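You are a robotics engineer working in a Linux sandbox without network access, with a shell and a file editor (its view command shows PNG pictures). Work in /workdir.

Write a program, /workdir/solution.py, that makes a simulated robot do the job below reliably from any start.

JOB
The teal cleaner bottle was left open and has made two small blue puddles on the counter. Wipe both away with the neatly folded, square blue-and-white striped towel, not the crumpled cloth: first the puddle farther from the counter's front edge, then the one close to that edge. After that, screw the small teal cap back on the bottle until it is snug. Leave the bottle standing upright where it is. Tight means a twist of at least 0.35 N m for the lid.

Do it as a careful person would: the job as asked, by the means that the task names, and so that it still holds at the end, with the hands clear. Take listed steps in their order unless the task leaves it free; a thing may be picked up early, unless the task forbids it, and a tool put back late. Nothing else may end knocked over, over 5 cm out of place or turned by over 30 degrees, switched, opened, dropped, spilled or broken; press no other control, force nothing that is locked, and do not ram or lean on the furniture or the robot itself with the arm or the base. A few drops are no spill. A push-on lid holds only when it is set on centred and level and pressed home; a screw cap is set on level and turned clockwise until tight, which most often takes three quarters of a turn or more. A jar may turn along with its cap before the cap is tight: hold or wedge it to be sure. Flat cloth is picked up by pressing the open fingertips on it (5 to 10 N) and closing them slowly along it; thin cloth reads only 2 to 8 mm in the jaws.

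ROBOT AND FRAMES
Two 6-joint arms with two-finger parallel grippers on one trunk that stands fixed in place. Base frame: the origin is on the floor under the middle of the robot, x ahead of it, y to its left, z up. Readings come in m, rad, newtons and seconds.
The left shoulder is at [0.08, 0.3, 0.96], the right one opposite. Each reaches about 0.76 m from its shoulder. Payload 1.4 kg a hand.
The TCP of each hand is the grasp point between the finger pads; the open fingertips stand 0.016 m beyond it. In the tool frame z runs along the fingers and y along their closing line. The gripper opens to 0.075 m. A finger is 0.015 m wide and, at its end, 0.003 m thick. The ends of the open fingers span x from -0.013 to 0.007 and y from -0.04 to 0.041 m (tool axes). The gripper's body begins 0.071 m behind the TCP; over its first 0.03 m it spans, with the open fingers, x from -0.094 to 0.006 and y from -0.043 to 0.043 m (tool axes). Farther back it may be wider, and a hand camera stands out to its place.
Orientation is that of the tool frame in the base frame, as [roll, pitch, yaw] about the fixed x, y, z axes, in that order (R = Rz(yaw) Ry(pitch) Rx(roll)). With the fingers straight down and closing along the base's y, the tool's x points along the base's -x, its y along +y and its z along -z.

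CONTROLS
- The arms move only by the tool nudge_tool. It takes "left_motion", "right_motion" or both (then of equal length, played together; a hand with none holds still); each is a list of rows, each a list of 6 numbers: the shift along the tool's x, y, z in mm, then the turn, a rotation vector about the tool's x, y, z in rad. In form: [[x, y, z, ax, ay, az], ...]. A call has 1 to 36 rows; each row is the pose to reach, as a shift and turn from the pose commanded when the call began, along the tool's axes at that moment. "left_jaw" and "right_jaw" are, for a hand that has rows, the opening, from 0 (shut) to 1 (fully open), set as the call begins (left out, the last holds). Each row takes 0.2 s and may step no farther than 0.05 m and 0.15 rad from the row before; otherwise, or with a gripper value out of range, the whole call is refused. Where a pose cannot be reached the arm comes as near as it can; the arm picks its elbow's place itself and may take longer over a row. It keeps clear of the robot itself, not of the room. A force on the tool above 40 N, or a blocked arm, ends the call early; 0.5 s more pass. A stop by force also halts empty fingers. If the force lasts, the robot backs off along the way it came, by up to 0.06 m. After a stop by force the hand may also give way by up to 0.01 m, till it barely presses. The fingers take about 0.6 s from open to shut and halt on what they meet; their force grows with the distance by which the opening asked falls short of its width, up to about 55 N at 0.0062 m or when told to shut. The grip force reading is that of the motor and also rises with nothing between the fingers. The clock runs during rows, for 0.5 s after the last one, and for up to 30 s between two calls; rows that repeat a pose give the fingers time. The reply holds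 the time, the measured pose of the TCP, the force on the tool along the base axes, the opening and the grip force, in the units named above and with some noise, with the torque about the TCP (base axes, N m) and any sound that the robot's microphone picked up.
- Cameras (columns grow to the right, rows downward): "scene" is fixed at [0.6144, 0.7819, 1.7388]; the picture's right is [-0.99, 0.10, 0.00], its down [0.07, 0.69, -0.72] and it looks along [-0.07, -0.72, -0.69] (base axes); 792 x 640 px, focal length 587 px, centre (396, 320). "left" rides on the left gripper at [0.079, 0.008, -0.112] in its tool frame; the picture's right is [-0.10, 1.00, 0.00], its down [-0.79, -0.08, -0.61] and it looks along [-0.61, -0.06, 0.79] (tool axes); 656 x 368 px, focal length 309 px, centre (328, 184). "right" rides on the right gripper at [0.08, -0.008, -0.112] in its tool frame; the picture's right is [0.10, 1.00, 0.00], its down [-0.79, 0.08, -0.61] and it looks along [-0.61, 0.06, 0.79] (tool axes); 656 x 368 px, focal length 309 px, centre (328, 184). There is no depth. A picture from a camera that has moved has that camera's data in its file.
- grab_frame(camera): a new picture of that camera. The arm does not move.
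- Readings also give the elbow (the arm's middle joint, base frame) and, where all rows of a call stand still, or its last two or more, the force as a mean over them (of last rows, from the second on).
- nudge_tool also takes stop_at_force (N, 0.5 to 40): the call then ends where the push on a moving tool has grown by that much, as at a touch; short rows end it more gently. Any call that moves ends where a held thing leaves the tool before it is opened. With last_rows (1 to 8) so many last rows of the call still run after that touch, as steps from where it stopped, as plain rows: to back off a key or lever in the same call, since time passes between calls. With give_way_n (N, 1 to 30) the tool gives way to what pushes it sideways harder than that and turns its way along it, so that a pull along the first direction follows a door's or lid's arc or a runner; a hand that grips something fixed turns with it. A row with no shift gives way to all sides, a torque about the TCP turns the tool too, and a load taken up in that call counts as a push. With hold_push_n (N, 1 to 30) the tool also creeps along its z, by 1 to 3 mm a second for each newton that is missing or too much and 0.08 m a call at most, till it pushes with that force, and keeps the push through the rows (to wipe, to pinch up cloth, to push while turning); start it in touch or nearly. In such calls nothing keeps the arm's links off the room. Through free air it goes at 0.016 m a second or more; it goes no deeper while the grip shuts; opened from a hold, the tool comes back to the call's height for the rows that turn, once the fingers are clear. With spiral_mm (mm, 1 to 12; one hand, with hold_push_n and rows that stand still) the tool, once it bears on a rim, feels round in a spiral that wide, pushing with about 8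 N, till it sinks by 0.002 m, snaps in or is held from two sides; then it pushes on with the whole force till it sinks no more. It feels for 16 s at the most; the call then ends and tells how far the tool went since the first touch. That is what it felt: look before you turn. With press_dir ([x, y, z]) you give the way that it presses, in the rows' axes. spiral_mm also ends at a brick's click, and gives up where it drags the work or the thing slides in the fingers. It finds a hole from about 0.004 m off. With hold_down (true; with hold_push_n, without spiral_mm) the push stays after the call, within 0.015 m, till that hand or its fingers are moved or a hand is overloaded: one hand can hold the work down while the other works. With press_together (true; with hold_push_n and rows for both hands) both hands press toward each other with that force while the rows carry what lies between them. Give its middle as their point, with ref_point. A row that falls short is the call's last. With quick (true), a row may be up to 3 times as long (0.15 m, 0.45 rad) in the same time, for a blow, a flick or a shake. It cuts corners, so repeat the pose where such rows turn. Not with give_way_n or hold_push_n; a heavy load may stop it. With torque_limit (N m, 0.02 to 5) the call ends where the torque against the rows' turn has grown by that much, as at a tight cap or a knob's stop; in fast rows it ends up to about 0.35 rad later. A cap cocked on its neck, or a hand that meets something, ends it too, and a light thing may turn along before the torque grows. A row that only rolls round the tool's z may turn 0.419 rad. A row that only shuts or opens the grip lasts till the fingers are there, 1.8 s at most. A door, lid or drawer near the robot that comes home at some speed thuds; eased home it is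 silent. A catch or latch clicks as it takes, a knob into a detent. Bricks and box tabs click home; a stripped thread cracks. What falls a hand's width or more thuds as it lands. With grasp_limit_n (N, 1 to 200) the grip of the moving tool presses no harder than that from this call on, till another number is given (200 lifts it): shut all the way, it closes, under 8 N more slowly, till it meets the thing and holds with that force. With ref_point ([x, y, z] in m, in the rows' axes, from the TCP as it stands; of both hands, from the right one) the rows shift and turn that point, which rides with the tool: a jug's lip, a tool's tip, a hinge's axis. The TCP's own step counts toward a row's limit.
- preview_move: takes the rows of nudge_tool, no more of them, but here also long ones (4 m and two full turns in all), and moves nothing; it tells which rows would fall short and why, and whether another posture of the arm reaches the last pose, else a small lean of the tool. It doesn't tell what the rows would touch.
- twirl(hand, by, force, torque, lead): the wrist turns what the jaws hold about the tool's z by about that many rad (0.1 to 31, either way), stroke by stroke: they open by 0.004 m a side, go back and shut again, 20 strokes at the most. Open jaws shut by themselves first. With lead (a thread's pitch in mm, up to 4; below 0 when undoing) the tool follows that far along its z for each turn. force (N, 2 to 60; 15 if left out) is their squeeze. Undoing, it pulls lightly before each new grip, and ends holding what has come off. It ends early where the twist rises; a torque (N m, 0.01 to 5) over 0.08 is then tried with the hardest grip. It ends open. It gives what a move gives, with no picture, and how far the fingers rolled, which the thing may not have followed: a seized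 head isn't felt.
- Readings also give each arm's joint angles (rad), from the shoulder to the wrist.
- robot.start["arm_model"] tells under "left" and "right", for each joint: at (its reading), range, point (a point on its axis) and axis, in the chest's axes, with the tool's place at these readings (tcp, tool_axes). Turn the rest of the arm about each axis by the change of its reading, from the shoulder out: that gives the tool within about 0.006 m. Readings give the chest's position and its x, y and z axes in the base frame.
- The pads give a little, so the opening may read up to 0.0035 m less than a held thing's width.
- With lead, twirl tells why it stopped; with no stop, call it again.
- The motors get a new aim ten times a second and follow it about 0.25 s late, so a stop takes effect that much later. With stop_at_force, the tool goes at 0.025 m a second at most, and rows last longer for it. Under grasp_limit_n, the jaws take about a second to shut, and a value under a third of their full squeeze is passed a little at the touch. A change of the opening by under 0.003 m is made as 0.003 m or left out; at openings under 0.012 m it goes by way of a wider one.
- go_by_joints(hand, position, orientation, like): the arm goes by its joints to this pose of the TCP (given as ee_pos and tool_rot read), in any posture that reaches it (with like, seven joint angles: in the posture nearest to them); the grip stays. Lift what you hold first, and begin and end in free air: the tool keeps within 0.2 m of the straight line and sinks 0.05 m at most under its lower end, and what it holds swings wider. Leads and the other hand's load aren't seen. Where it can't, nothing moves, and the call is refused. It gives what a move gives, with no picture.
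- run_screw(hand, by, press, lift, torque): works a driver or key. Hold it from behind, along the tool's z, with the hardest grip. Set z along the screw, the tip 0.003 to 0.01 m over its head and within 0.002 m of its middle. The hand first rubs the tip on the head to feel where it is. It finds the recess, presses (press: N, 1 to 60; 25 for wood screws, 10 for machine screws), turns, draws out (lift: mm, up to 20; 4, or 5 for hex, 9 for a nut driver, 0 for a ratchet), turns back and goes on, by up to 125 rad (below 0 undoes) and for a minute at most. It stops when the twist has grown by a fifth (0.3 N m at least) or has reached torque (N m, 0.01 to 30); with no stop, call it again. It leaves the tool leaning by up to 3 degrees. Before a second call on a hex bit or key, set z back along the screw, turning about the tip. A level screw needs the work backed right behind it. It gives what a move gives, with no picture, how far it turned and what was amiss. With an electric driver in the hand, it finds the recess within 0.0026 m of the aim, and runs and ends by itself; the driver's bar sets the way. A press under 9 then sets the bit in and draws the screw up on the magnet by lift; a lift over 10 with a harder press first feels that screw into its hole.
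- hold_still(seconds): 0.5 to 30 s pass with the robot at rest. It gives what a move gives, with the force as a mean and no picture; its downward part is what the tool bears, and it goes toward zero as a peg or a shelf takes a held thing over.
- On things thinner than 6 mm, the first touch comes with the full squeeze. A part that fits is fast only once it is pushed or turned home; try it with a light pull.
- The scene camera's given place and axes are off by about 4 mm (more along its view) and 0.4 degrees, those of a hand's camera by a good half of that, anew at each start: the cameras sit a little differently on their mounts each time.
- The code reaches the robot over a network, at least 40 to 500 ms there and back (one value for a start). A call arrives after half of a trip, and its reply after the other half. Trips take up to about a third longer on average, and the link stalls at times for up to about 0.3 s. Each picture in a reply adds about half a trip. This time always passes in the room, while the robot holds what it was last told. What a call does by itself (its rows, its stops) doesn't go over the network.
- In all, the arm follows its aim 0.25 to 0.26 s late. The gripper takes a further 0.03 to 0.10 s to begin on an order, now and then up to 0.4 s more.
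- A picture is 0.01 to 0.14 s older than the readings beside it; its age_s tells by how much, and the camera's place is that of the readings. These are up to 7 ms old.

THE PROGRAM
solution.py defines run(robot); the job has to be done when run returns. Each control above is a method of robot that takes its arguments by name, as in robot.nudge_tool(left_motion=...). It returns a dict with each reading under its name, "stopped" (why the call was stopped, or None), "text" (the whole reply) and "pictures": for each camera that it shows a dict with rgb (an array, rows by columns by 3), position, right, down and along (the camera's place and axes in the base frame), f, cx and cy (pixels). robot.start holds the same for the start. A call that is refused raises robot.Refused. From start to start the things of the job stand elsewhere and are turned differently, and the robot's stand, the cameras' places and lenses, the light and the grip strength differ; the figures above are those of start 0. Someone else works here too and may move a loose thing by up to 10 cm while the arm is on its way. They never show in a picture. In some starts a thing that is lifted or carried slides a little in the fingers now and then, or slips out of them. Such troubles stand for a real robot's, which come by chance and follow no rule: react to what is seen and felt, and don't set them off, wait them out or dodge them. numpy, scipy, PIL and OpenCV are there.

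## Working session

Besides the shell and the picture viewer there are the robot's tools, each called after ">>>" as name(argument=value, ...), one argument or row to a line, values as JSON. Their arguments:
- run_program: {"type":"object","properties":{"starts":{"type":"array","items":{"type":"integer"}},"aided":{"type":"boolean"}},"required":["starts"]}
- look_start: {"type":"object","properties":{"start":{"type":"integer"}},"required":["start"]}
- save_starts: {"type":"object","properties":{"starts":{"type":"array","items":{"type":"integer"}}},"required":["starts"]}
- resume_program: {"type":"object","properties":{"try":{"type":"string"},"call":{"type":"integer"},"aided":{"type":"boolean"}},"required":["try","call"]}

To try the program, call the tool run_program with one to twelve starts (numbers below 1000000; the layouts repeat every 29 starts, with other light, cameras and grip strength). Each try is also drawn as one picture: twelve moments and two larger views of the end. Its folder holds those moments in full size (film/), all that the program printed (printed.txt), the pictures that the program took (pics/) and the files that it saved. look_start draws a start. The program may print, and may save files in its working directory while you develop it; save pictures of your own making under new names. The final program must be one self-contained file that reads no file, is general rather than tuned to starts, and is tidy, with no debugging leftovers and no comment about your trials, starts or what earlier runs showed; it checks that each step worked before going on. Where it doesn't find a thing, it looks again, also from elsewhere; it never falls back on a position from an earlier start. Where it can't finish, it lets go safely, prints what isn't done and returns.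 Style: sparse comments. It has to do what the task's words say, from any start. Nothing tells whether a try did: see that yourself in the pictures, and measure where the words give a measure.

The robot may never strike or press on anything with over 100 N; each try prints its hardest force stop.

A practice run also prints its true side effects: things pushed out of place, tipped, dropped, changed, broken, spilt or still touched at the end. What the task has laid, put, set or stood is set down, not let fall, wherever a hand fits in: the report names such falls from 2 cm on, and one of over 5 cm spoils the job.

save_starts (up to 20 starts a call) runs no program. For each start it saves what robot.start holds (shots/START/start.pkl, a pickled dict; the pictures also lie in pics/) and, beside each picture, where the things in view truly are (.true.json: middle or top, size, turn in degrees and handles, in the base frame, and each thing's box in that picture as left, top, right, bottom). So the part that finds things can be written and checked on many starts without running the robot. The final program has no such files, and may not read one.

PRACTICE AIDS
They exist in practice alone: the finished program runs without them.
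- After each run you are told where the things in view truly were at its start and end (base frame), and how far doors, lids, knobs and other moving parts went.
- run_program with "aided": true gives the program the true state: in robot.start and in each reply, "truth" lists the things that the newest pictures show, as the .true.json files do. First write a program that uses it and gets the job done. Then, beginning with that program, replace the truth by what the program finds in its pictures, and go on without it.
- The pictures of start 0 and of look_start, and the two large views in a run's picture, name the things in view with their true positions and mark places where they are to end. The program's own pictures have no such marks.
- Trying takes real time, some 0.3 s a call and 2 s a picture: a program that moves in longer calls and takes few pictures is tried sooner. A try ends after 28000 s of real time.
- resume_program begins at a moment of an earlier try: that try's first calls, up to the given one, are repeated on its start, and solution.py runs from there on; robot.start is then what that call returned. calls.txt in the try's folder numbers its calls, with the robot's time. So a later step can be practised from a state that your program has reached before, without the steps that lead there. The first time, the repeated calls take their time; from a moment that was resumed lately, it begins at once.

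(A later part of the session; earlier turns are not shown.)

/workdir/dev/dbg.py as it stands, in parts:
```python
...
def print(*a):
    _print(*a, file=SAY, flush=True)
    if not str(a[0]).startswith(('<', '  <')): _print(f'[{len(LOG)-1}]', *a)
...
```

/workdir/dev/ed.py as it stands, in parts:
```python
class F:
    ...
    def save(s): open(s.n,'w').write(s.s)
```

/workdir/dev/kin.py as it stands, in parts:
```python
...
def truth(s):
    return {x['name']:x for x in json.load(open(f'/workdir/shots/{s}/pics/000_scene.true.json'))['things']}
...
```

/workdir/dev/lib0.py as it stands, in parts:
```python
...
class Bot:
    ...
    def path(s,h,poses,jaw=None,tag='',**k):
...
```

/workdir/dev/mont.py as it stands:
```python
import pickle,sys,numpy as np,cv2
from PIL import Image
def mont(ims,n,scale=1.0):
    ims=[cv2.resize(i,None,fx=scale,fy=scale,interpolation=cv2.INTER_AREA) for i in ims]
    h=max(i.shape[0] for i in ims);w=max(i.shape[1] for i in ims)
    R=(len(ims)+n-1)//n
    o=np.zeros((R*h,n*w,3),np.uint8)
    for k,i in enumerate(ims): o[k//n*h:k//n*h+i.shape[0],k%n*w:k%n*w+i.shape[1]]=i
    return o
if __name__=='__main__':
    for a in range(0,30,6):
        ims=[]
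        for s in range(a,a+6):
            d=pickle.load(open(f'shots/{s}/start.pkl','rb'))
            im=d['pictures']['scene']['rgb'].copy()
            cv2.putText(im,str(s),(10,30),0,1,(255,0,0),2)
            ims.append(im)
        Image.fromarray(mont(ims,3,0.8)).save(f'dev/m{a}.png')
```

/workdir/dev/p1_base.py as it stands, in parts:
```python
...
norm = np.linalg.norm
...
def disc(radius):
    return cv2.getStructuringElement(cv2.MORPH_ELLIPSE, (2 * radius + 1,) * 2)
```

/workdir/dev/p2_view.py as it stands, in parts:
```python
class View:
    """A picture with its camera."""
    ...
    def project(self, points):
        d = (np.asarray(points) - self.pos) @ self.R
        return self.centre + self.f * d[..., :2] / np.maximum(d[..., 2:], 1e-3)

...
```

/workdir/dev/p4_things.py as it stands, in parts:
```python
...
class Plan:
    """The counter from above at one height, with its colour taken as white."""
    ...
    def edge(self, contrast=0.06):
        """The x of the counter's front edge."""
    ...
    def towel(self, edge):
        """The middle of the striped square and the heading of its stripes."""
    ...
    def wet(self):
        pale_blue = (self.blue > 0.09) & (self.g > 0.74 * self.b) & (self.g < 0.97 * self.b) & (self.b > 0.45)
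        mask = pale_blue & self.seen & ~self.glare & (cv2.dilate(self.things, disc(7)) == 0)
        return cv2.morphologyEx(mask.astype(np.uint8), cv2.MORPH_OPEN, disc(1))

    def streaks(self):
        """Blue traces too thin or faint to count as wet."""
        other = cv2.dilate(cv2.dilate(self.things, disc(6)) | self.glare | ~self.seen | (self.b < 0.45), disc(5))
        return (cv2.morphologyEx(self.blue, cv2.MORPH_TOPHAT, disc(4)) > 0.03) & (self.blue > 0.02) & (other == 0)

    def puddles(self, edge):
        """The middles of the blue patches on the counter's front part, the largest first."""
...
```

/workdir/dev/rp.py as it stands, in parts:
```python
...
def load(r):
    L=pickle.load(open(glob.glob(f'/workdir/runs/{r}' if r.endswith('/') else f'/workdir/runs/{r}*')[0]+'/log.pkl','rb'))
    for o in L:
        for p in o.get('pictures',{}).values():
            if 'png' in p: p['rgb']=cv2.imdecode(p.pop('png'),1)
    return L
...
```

View /workdir/dev/v1.png

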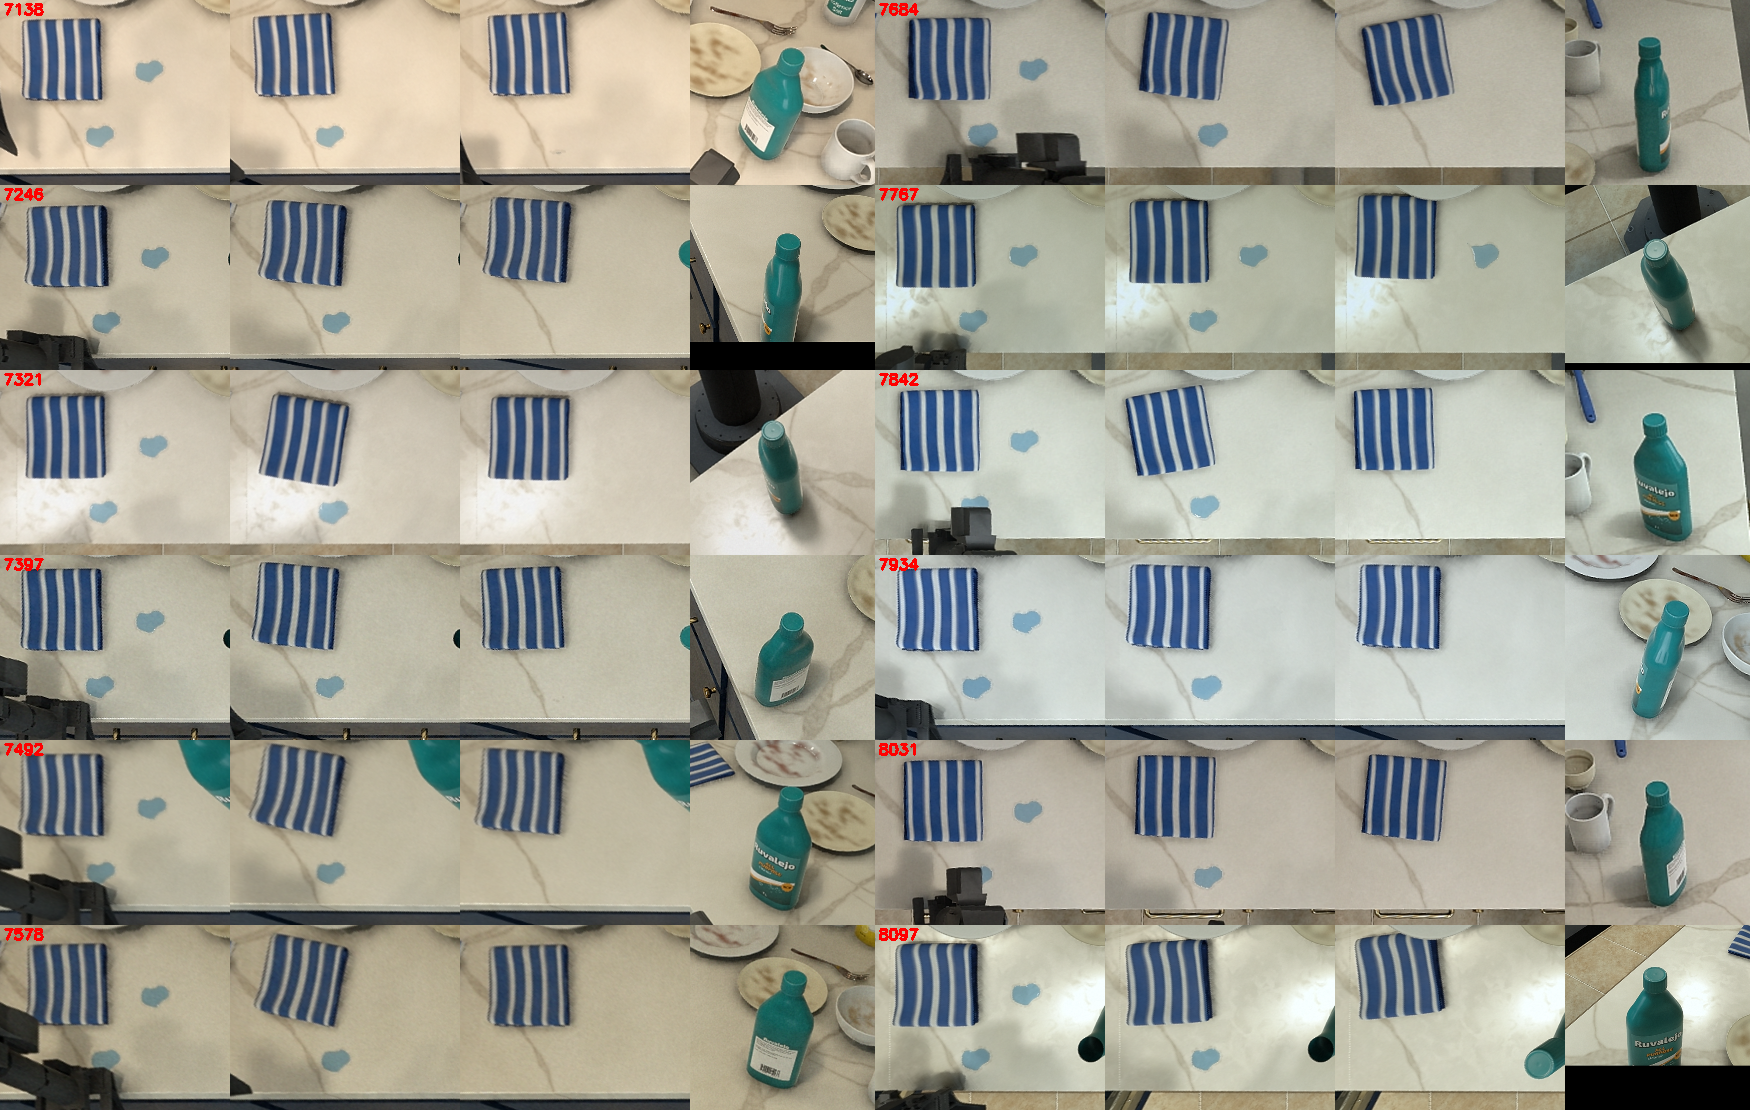

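View /workdir/dev/v2.png

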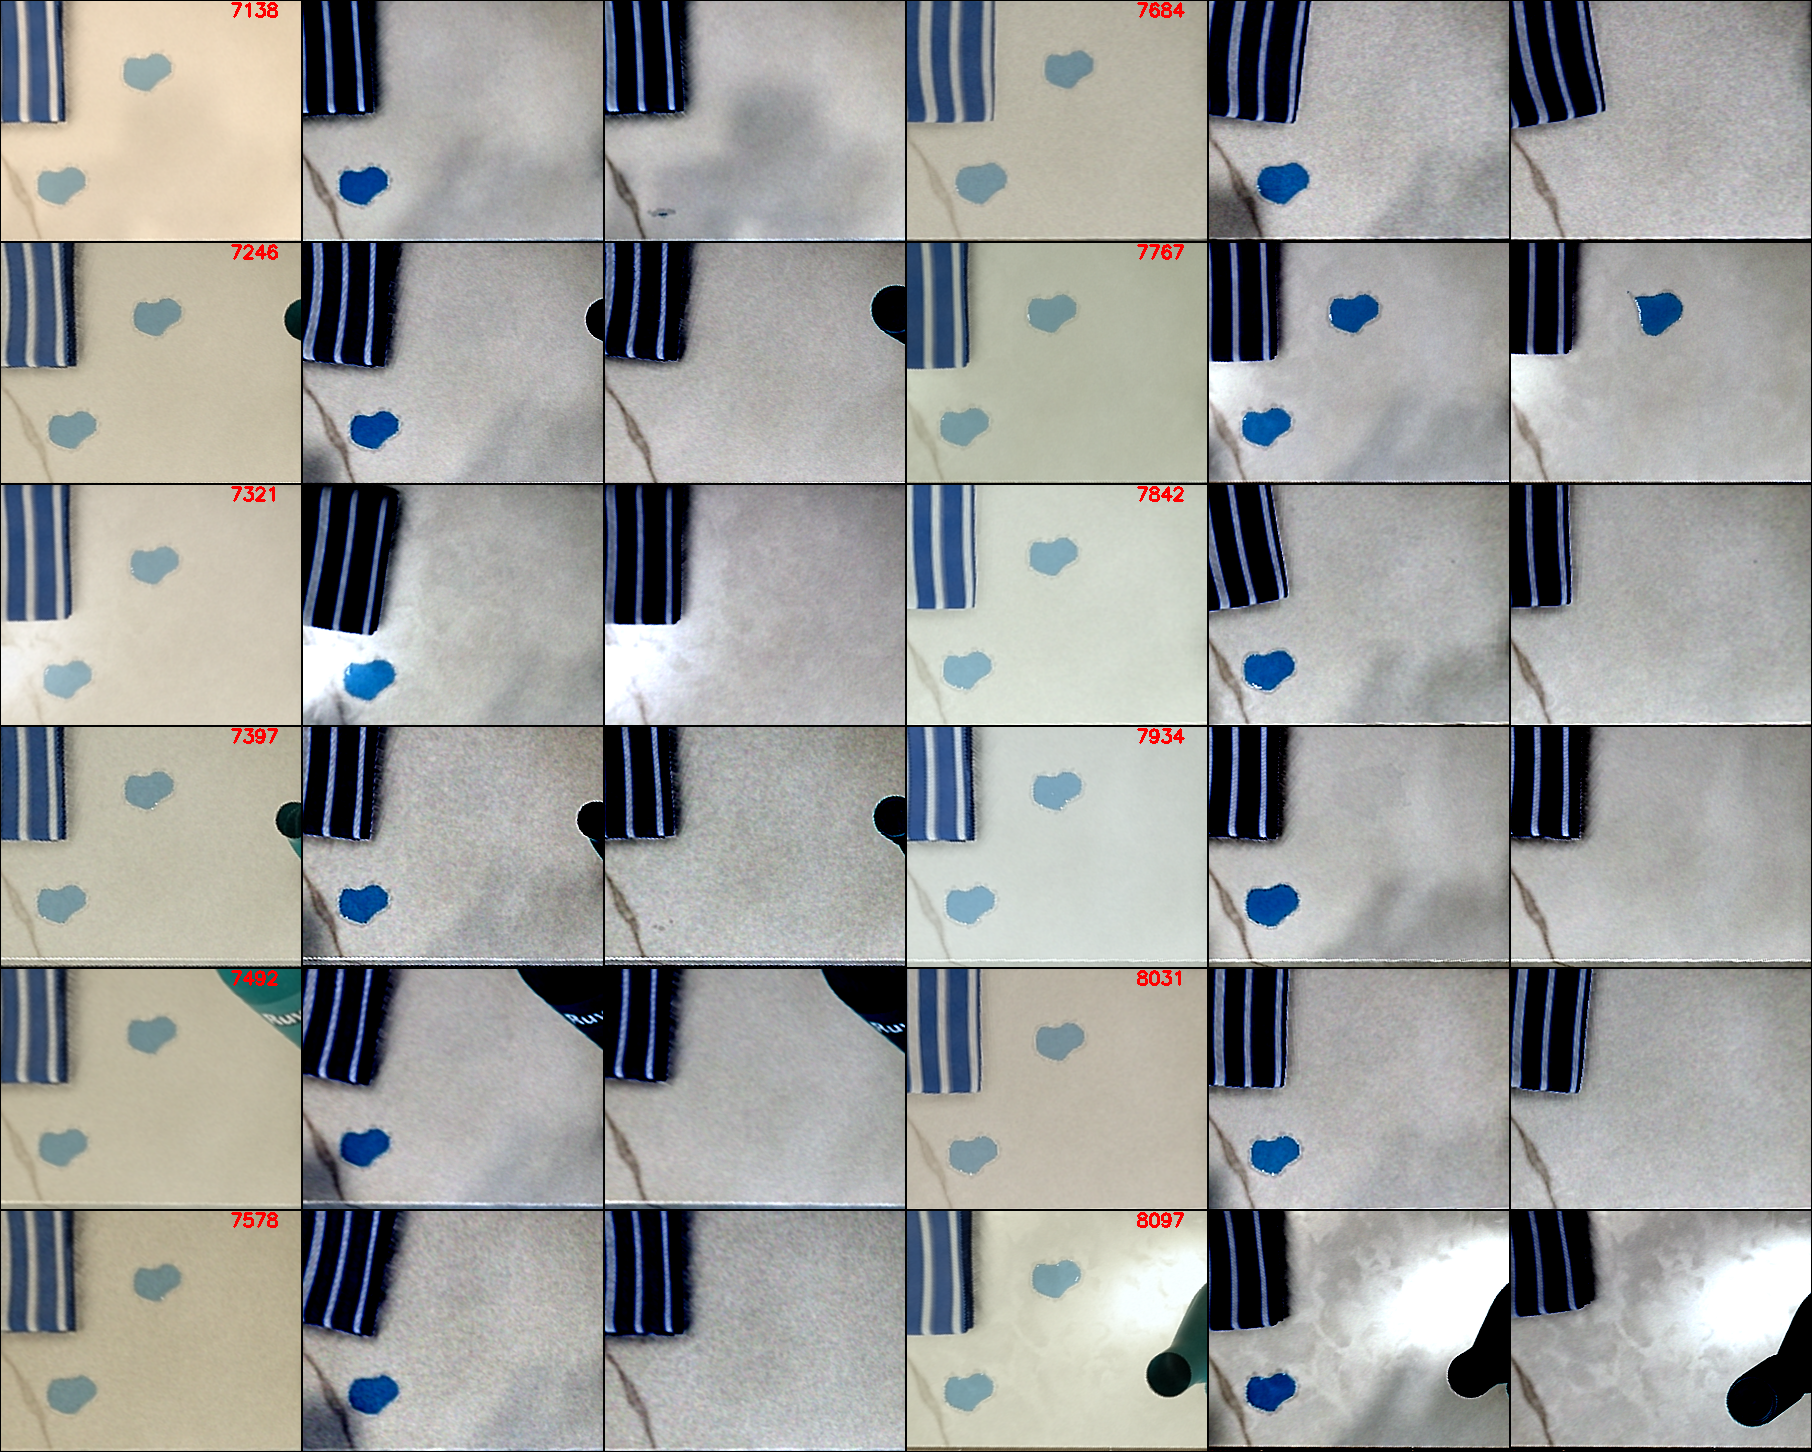

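```bash
cd /workdir/runs/058_start7767; cut -c1-110 calls.txt | awk 'NR>75' | awk '{printf "%s %s %s %s | ", $1,$2,$4,$5} END{print ""}' | cut -c1-6000; head -3 calls.txt | cut -c1-200; ls pics | grep png | tr '\n' ' '
```

```text
76 144.2 nudge_tool  | 77 145.9 nudge_tool  | 78 147.5 nudge_tool  | 79 149.1 nudge_tool  | 80 150.6 nudge_tool  | 81 152.0 nudge_tool  | 82 153.5 nudge_tool  | 83 154.9 nudge_tool  | 84 156.4 nudge_tool  | 85 157.8 nudge_tool  | 86 159.2 nudge_tool  | 87 160.7 nudge_tool  | 88 162.3 nudge_tool  | 89 166.3 nudge_tool  | 90 167.5 nudge_tool  | 91 167.8 grab_frame  | 92 169.8 nudge_tool  | 93 172.0 nudge_tool  | 94 176.7 nudge_tool  | 95 177.0 grab_frame  | 96 178.8 nudge_tool  | 97 180.4 nudge_tool  | 98 182.1 nudge_tool  | 99 183.7 nudge_tool  | 100 185.3 nudge_tool  | 101 188.0 nudge_tool  | 102 192.6 nudge_tool  | 103 193.8 nudge_tool  | 104 194.1 grab_frame  | 105 196.1 nudge_tool  | 106 198.1 nudge_tool  | 107 202.8 nudge_tool  | 108 203.1 grab_frame  | 109 204.9 nudge_tool  | 110 206.5 nudge_tool  | 111 208.2 nudge_tool  | 112 209.8 nudge_tool  | 113 211.4 nudge_tool  | 114 214.1 nudge_tool  | 115 219.0 nudge_tool  | 116 220.2 nudge_tool  | 117 220.5 grab_frame  | 118 224.5 nudge_tool  | 119 224.8 grab_frame  | 120 228.3 nudge_tool  | 121 229.2 grab_frame  | 122 230.8 nudge_tool  | 123 232.3 nudge_tool  | 124 233.7 nudge_tool  | 125 235.1 nudge_tool  | 126 236.5 nudge_tool  | 127 236.8 grab_frame  | 128 238.4 nudge_tool  | 129 239.9 nudge_tool  | 130 241.3 nudge_tool  | 131 244.5 nudge_tool  | 132 244.8 grab_frame  | 133 248.6 nudge_tool  | 134 248.9 grab_frame  | 135 252.4 nudge_tool  | 136 254.0 nudge_tool  | 137 256.0 nudge_tool  | 138 259.8 nudge_tool  | 139 260.1 grab_frame  | 140 262.0 nudge_tool  | 141 264.6 nudge_tool  | 142 266.4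 nudge_tool  | 143 270.5 nudge_tool  | 144 270.8 grab_frame  | 145 272.8 nudge_tool  | 146 273.1 grab_frame  | 147 275.4 nudge_tool  | 148 277.1 nudge_tool  | 149 278.7 nudge_tool  | 150 280.3 nudge_tool  | 151 282.8 nudge_tool  | 152 285.6 nudge_tool  | 153 287.1 nudge_tool  | 154 288.5 nudge_tool  | 155 289.9 nudge_tool  | 156 291.3 nudge_tool  | 157 292.8 nudge_tool  | 158 294.2 nudge_tool  | 159 295.4 nudge_tool  | 160 297.7 nudge_tool  | 161 300.7 nudge_tool  | 162 301.1 grab_frame  | 163 302.9 nudge_tool  | 164 304.5 nudge_tool  | 165 307.3 nudge_tool  | 166 308.8 nudge_tool  | 167 310.2 nudge_tool  | 168 311.6 nudge_tool  | 169 313.1 nudge_tool  | 170 314.5 nudge_tool  | 171 315.9 nudge_tool  | 172 317.2 nudge_tool  | 173 318.5 nudge_tool  | 174 320.5 nudge_tool  | 175 323.6 nudge_tool  | 176 324.0 grab_frame  | 177 325.8 nudge_tool  | 178 328.6 nudge_tool  | 179 330.1 nudge_tool  | 180 331.3 nudge_tool  | 181 332.5 nudge_tool  | 182 334.0 nudge_tool  | 183 335.2 nudge_tool  | 184 336.4 nudge_tool  | 185 337.7 nudge_tool  | 186 338.9 nudge_tool  | 187 340.6 nudge_tool  | 188 342.7 nudge_tool  | 189 345.3 nudge_tool  | 190 346.6 nudge_tool  | 191 348.6 nudge_tool  | 192 350.8 nudge_tool  | 193 355.3 nudge_tool  | 194 359.2 nudge_tool  | 195 360.3 go_by_joints  | 196 360.6 grab_frame  | 197 363.2 nudge_tool  | 198 367.1 nudge_tool  | 199 367.4 grab_frame  | 200 371.5 nudge_tool  | 201 371.8 grab_frame  | 202 374.5 nudge_tool  | 203 376.8 nudge_tool  | 204 377.2 grab_frame  | 205 379.9 nudge_tool  | 206 382.8 nudge_tool  | 207 385.7 nudge_tool  | 208 386.0 grab_frame  | 209 389.9 nudge_tool  | 210 392.8 nudge_tool  | 211 394.6 nudge_tool  | 212 396.9 nudge_tool  | 213 397.2 grab_frame  | 214 399.9 nudge_tool  | 215 402.4 nudge_tool  | 216 404.9 nudge_tool  | 217 405.2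 grab_frame  | 218 408.7 nudge_tool  | 219 411.2 nudge_tool  | 220 413.1 nudge_tool  | 221 415.4 nudge_tool  | 222 415.7 grab_frame  | 223 418.4 nudge_tool  | 224 421.5 nudge_tool  | 225 421.8 grab_frame  | 226 425.1 nudge_tool  | 227 428.0 nudge_tool  | 228 428.3 grab_frame  | 229 432.3 nudge_tool  | 230 434.8 nudge_tool  | 231 435.1 grab_frame  | 232 438.7 nudge_tool  | 233 440.5 nudge_tool  | 234 443.2 nudge_tool  | 235 443.5 grab_frame  | 236 446.6 nudge_tool  | 237 449.1 nudge_tool  | 238 449.5 grab_frame  | 239 453.0 nudge_tool  | 240 453.3 grab_frame  | 241 455.8 nudge_tool  | 242 459.9 nudge_tool  | 243 460.2 grab_frame  | 244 462.6 nudge_tool  | 245 462.9 grab_frame  | 246 465.1 nudge_tool  | 247 466.4 nudge_tool  | 248 466.7 grab_frame  | 249 469.5 nudge_tool  | 250 472.6 nudge_tool  | 251 473.8 nudge_tool  | 252 474.1 grab_frame  | 253 476.2 nudge_tool  | 254 478.2 nudge_tool  | 255 482.7 nudge_tool  | 256 483.0 grab_frame  | 257 484.8 nudge_tool  | 258 486.4 nudge_tool  | 259 488.1 nudge_tool  | 260 490.9 nudge_tool  | 261 495.6 nudge_tool  | 262 496.8 nudge_tool  | 263 497.1 grab_frame  | 264 499.0 nudge_tool  | 265 501.1 nudge_tool  | 266 505.7 nudge_tool  | 267 506.1 grab_frame  | 268 507.9 nudge_tool  | 269 509.5 nudge_tool  | 270 512.1 nudge_tool  | 271 514.8 nudge_tool  | 272 516.2 nudge_tool  | 273 516.5 grab_frame  | 274 518.5 nudge_tool  | 275 520.5 nudge_tool  | 276 523.3 nudge_tool  | 277 523.6 grab_frame  | 278 525.5 nudge_tool  | 279 528.1 nudge_tool  | 280 529.9 nudge_tool  | 281 533.8 nudge_tool  | 282 534.1 grab_frame  | 283 536.3 nudge_tool  | 284 536.6 grab_frame  | 285 538.9 nudge_tool  | 286 540.6 nudge_tool  | 287 543.0 nudge_tool  | 288 545.6 nudge_tool  | 289 547.1 nudge_tool  | 290 548.3 nudge_tool  | 291 550.4 nudge_tool  | 292 553.0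 nudge_tool  | 293 557.7 nudge_tool  | 294 558.1 grab_frame  | 295 559.8 nudge_tool  | 296 561.8 nudge_tool  | 297 563.2 nudge_tool  | 298 563.6 grab_frame  | 299 565.4 nudge_tool  | 300 568.0 nudge_tool  | 301 572.6 nudge_tool  | 302 573.9 nudge_tool  | 303 575.9 nudge_tool  | 304 579.2 nudge_tool  | 305 579.5 grab_frame  | 306 581.3 nudge_tool  | 307 582.9 nudge_tool  | 308 584.6 nudge_tool  | 309 586.2 nudge_tool  | 310 588.8 nudge_tool  | 311 590.7 nudge_tool  | 312 591.0 grab_frame  | 313 591.8 grab_frame  | 314 593.4 nudge_tool  | 315 594.8 nudge_tool  | 316 596.3 nudge_tool  | 317 597.7 nudge_tool  | 318 599.1 nudge_tool  | 319 600.5 nudge_tool  | 320 600.9 grab_frame  | 321 602.5 nudge_tool  | 322 603.9 nudge_tool  | 323 605.4 nudge_tool  | 324 606.8 nudge_tool  | 325 610.0 nudge_tool  | 326 610.3 grab_frame  
1 1.5 s go_by_joints
2 3.6 s nudge_tool
3 4.7 s go_by_joints
000_left.png 000_right.png 000_scene.png 006_scene.png 007_scene.png 008_scene.png 009_scene.png 011_left.png 012_scene.png 014_scene.png 035_left.png 036_scene.png 038_scene.png 058_left.png 059_scene.png 061_scene.png 065_right.png 068_right.png 080_scene.png 081_right.png 088_right.png 093_right.png 112_scene.png 116_right.png 127_scene.png 131_right.png 142_scene.png 144_left.png 146_right.png 153_right.png 159_scene.png 161_left.png 167_right.png 172_left.png 174_left.png 192_right.png 208_right.png 229_scene.png 232_right.png 234_scene.png 237_right.png 241_scene.png 246_right.png 250_scene.png 255_right.png 258_left.png 262_right.png 265_left.png 269_right.png 272_right.png 275_scene.png 278_right.png 280_right.png 283_right.png 287_scene.png 291_right.png 298_scene.png 302_right.png 308_scene.png 312_right.png 317_left.png 319_left.png 330_scene.png 334_right.png 341_right.png 349_scene.png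 350_right.png 357_right.png 363_scene.png 368_scene.png 370_left.png 373_right.png 
```

```bash
cd /workdir/dev; cat > t44.py <<'E'
import json
from rp import *
def V(p):
    d=json.load(open(p[:-3]+'json'));d['rgb']=np.array(Image.open(p).convert('RGB'));return View(d)
D='/workdir/runs/058_start7767/pics/'
ims=[]
for n in ('007','008','009'):
    v=V(D+n+'_scene.png');P=Plan(v);e=P.edge(0.125);print(n,e,P.puddles(e),P.towel(e))
v=V(D+'009_scene.png');P=Plan(v)
top=cv2.remap(v.rgb,v.project(P.points).astype(np.float32),None,cv2.INTER_LINEAR)
m=top.copy();m[P.wet()>0]=(255,0,0);m[P.glare]=(255,255,0)
for q in P.puddles(e): cv2.circle(m,(int((q[1]-P.Y[0])/P.CELL),int((q[0]-P.X[0])/P.CELL)),18,(0,0,0),2)
Image.fromarray(np.hstack([v.rgb[:640],np.vstack([top[::-1,::-1][-320:],m[::-1,::-1][-320:]])])).save('v.png')
E
python3 t44.py
```

```text
007 0.45651137288913307 [array([0.5668, 0.3859]), array([0.5299, 0.2355]), array([0.6604, 0.135 ])] (array([0.6798, 0.3054]), np.float64(0.05235987755982985))
008 0.45650049332315606 [array([0.5663, 0.3863]), array([0.5299, 0.2355]), array([0.6604, 0.135 ])] (array([0.6798, 0.3054]), np.float64(0.05235987755982985))
009 0.45651249139999694 [array([0.5664, 0.3859]), array([0.5299, 0.2355]), array([0.6603, 0.1351])] (array([0.6798, 0.3054]), np.float64(0.05235987755982985))
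```

View /workdir/dev/v.png

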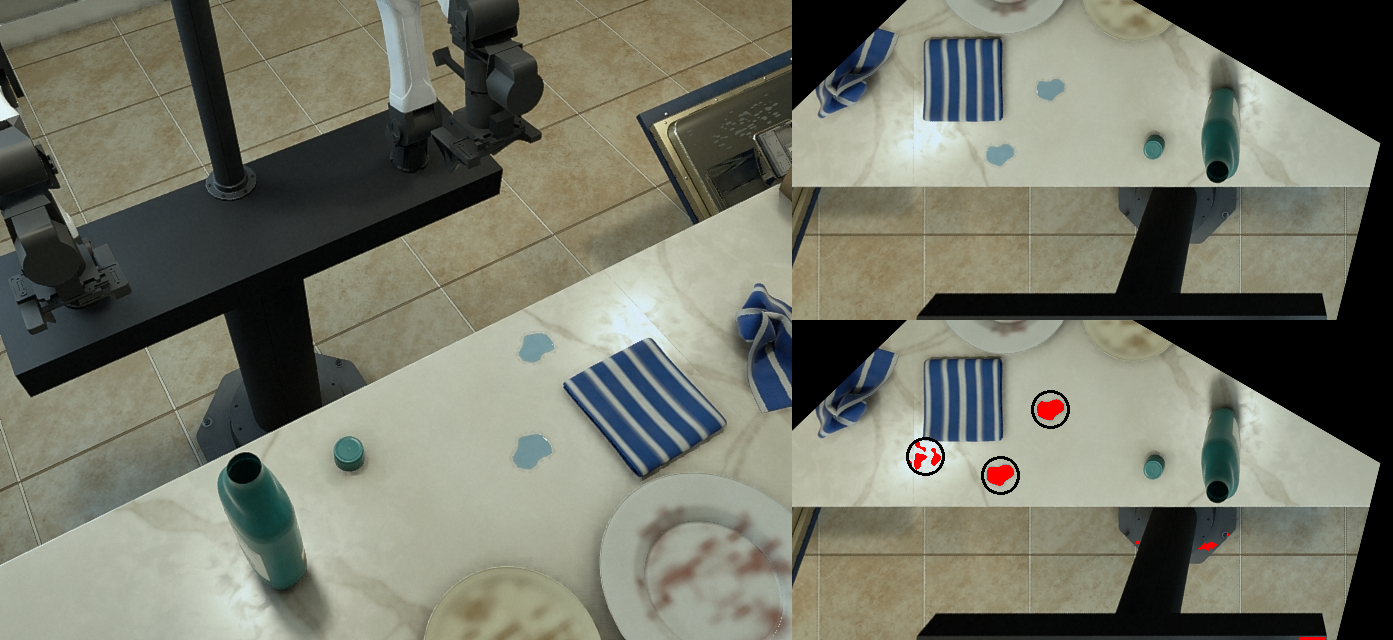

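View /workdir/runs/058_start7767/film.png

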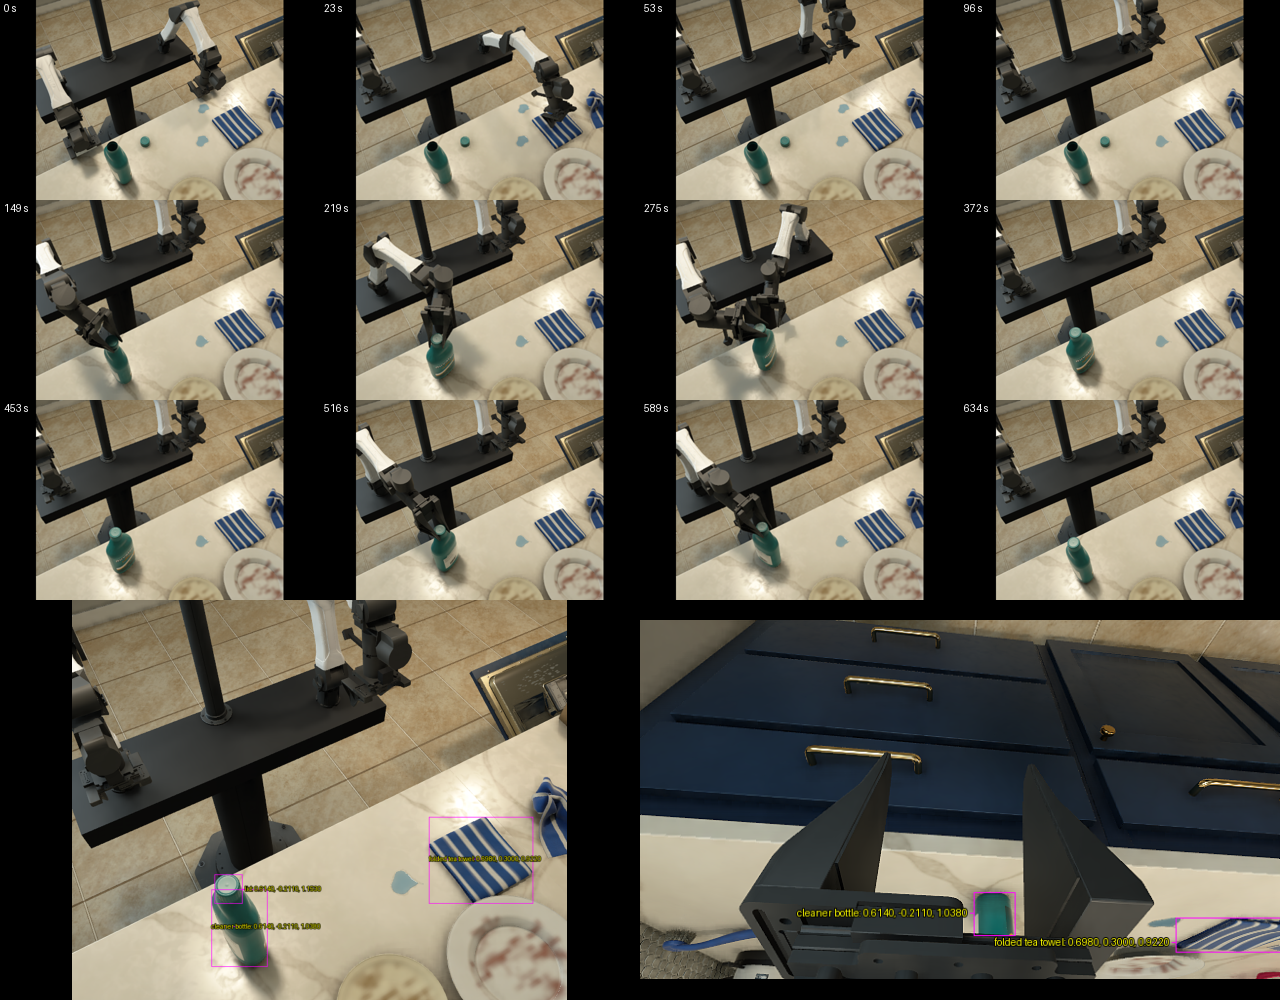

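```bash
cd /workdir/dev; cat > t45.py <<'E'
import json,os
from rp import *
from kin import truth
from multiprocessing import Pool
def V(p):
    d=json.load(open(p[:-3]+'json'));d['rgb']=np.array(Image.open(p).convert('RGB'));return View(d)
def T(s):
    t=truth(s%29) if 'folded tea towel' in truth(s%29) else truth(s%29+29)
    return np.array(t['folded tea towel']['centre'][:2])
def items():
    out=[]
    for d in sorted(glob.glob('/workdir/runs/0[2-9]*')):
        P=sorted(glob.glob(d+'/pics/00[6-9]_scene.png'))
        if P: out.append((int(d.split('start')[-1].split('_')[0]),P[0]))
    for d in glob.glob('/workdir/shots/*'): out.append((int(os.path.basename(d)),d+'/pics/000_scene.png'))
    return out
def job(a):
    s,p=a;w=T(s);v=V(p);P=Plan(v);edge=w[0]-0.2235
    true=[w+[-0.02,-0.165],w+[-0.15,-0.065]];out=[]
    mask = cv2.morphologyEx(P.wet(), cv2.MORPH_CLOSE, disc(4))
    mask[(P.X < edge + 0.005) | (P.X > edge + 0.33)] = 0
    _, labels, stats, _ = cv2.connectedComponentsWithStats(mask)
    found=P.puddles(edge)
    for k in range(1,len(stats)):
        patch=(labels==k).astype(np.uint8);c=P.points[patch>0][:,:2].mean(0);area=patch.sum()*4e-2
        if area<3: continue
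        around = (cv2.dilate(patch, disc(10)) > cv2.dilate(patch, disc(3))) & P.seen
        out.append((p,min(norm(c-t) for t in true)<0.025,any(norm(c-f)<1e-3 for f in found),area,np.median(P.r[patch>0]),np.median(P.r[patch>0])/np.median(P.r[around]),np.median(P.b[patch>0]),np.median(P.b[patch>0])/np.median(P.b[around]),np.median(P.blue[patch>0]),np.percentile(P.r[patch>0],90)))
    return out
if __name__=='__main__':
    I=items();R=sum(Pool(2).map(job,I),[]);pickle.dump(R,open('pud.pkl','wb'))
    A=np.array([r[1:] for r in R],float);print(len(I))
    t=(A[:,0]>0)&(A[:,1]>0)
    print('true',t.sum());print(np.percentile(A[t,2:],[0,1,5,50,95,99,100],axis=0).round(2))
    for r in R:
        if r[2] and not r[1]: print('FALSE',r[0],np.round(r[3:],2))
    f=(A[:,0]==0)&(A[:,3]>0.8);print('bright others',f.sum());print(np.percentile(A[f,2:],[0,5,50,100],axis=0).round(2))
E
time python3 t45.py
python3 - <<'E'
import numpy as np,cv2
from PIL import Image
import sys;sys.path.insert(0,'/workdir/dev')
from mont import mont
D='/workdir/runs/058_start7767/pics/';ims=[]
for n in '167_right 174_left 192_right 208_right 232_right 237_right 280_right 283_right 291_right'.split():
    im=np.array(Image.open(D+n+'.png').convert('RGB'));cv2.putText(im,n,(5,20),0,.7,(255,0,0),2);ims.append(im)
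Image.fromarray(mont(ims,3,0.85)).save('/workdir/dev/v.png')
E
```

```text
532
true 1014
[[ 6.52  0.56  0.57  0.88  0.87  0.11  0.68]
 [13.57  0.59  0.58  0.91  0.88  0.16  0.69]
 [16.12  0.62  0.59  0.94  0.89  0.17  0.72]
 [17.02  0.67  0.62  0.99  0.91  0.19  0.77]
 [18.52  0.8   0.71  1.15  1.    0.21  0.93]
 [20.27  1.02  0.79  1.43  1.08  0.22  1.19]
 [21.24  1.2   0.92  1.51  1.26  0.22  1.41]]
FALSE /workdir/runs/027_start12/pics/006_scene.png [17.72  0.66  0.61  0.98  0.89  0.19  0.75]
FALSE /workdir/runs/041_start12/pics/006_scene.png [17.72  0.66  0.61  0.98  0.89  0.19  0.75]
FALSE /workdir/runs/056_start12/pics/006_scene.png [17.76  0.66  0.61  0.98  0.89  0.19  0.75]
FALSE /workdir/runs/057_start12/pics/006_scene.png [17.76  0.66  0.61  0.98  0.89  0.19  0.75]
FALSE /workdir/runs/058_start7767/pics/006_scene.png [17.36  1.23  1.02  1.49  1.11  0.09  1.24]
FALSE /workdir/shots/217/pics/000_scene.png [16.92  0.66  0.63  1.    0.92  0.21  0.78]
FALSE /workdir/shots/12/pics/000_scene.png [18.2   0.63  0.65  0.93  0.95  0.2   0.71]
bright others 96
[[  3.     0.81   0.8    0.99   0.94   0.09   0.88]
 [  3.76   0.84   0.84   1.03   0.95   0.09   0.91]
 [ 17.78   0.95   1.05   1.16   1.08   0.1    1.02]
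 [219.04   1.39   3.5    1.68   3.41   0.14   1.4 ]]
real	0m23.033s
user	0m42.673s
sys	0m1.030s
```

View /workdir/dev/v.png

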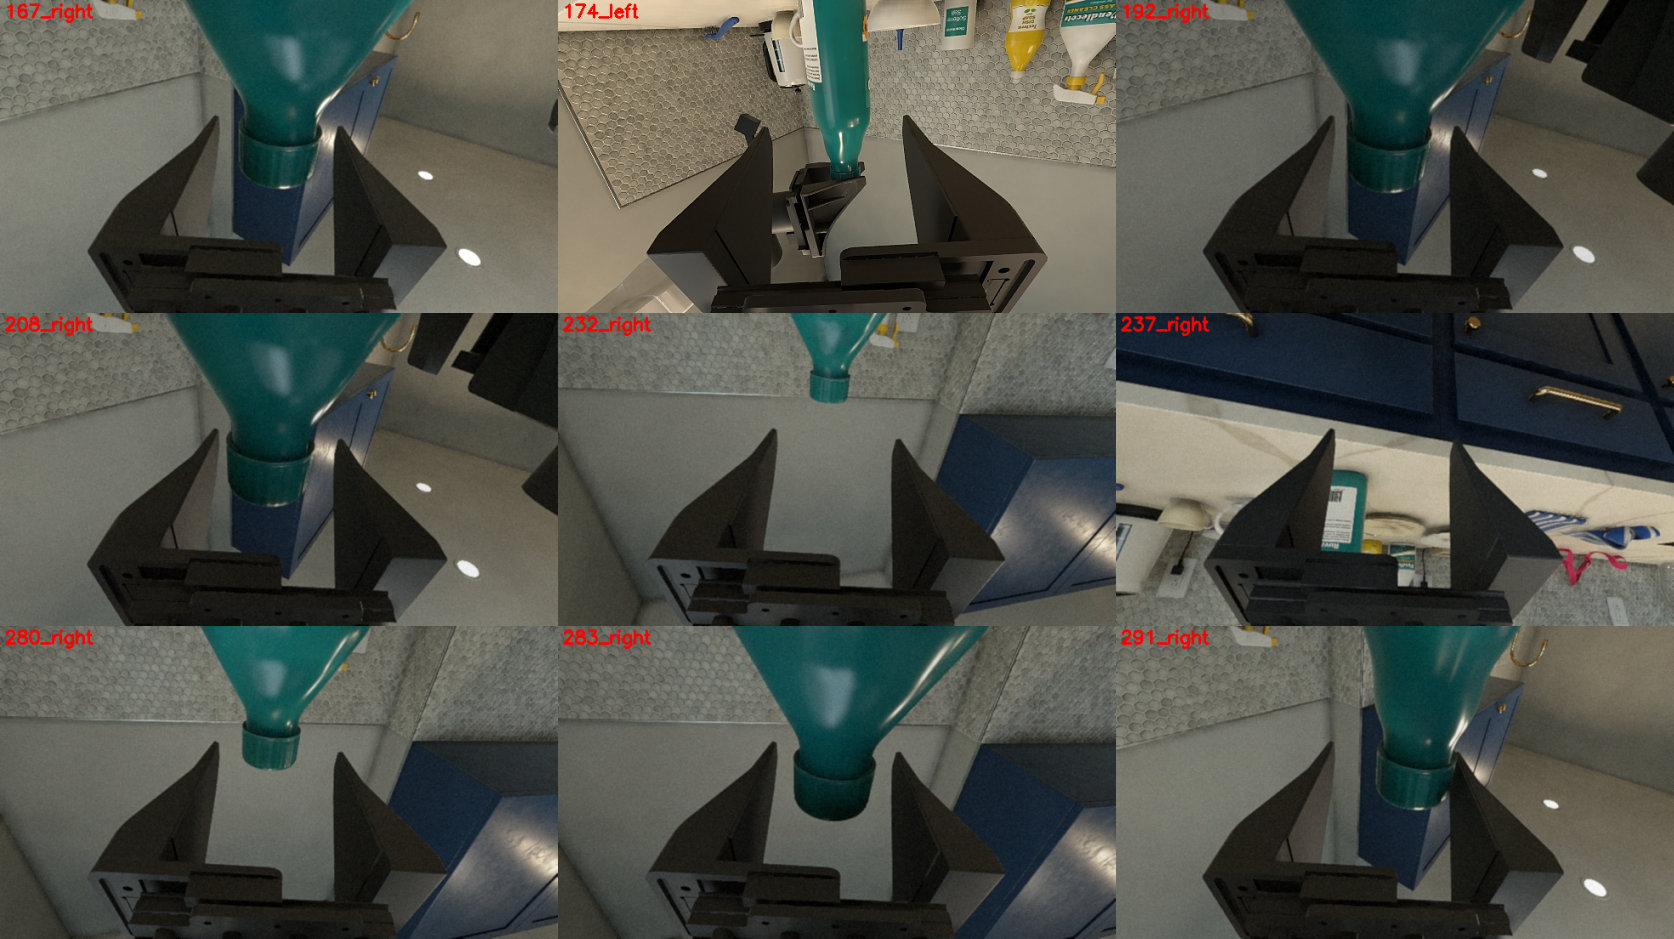

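```bash
cd /workdir/dev; ls /workdir/runs/058_start7138/pics | grep png | head -22 | tr '\n' ' '; cat > t46.py <<'E'
from t45 import *
D='/workdir/runs/058_start7138/pics/';ims=[]
for p in sorted(glob.glob(D+'*_left.png'))[1:5]:
    v=V(p);ims.append(v.rgb)
    P=Plan(v);top=cv2.remap(v.rgb,v.project(P.points).astype(np.float32),None,cv2.INTER_LINEAR)
    m=top.copy();m[P.streaks()]=(255,0,255);m[P.wet()>0]=(255,0,0)
    b=np.clip(128+P.blue*1500,0,255).astype(np.uint8)[...,None].repeat(3,2)
    ims.append(cv2.resize(np.hstack([m[20:200,270:430][::-1,::-1],b[20:200,270:430][::-1,::-1]]),None,fx=2,fy=2))
    print(p,P.streaks()[20:200,270:430].sum())
Image.fromarray(mont(ims[:6],2)).save('v.png')
E
python3 t46.py
```

```text
000_left.png 000_right.png 000_scene.png 006_scene.png 007_scene.png 008_scene.png 009_scene.png 011_left.png 012_scene.png 014_scene.png 035_left.png 036_scene.png 038_scene.png 057_left.png 058_scene.png 060_scene.png 064_right.png 067_right.png 077_scene.png 078_right.png 084_right.png 089_right.png /workdir/runs/058_start7138/pics/011_left.png 12
/workdir/runs/058_start7138/pics/035_left.png 12
/workdir/runs/058_start7138/pics/057_left.png 0
/workdir/runs/058_start7138/pics/172_left.png 0
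```

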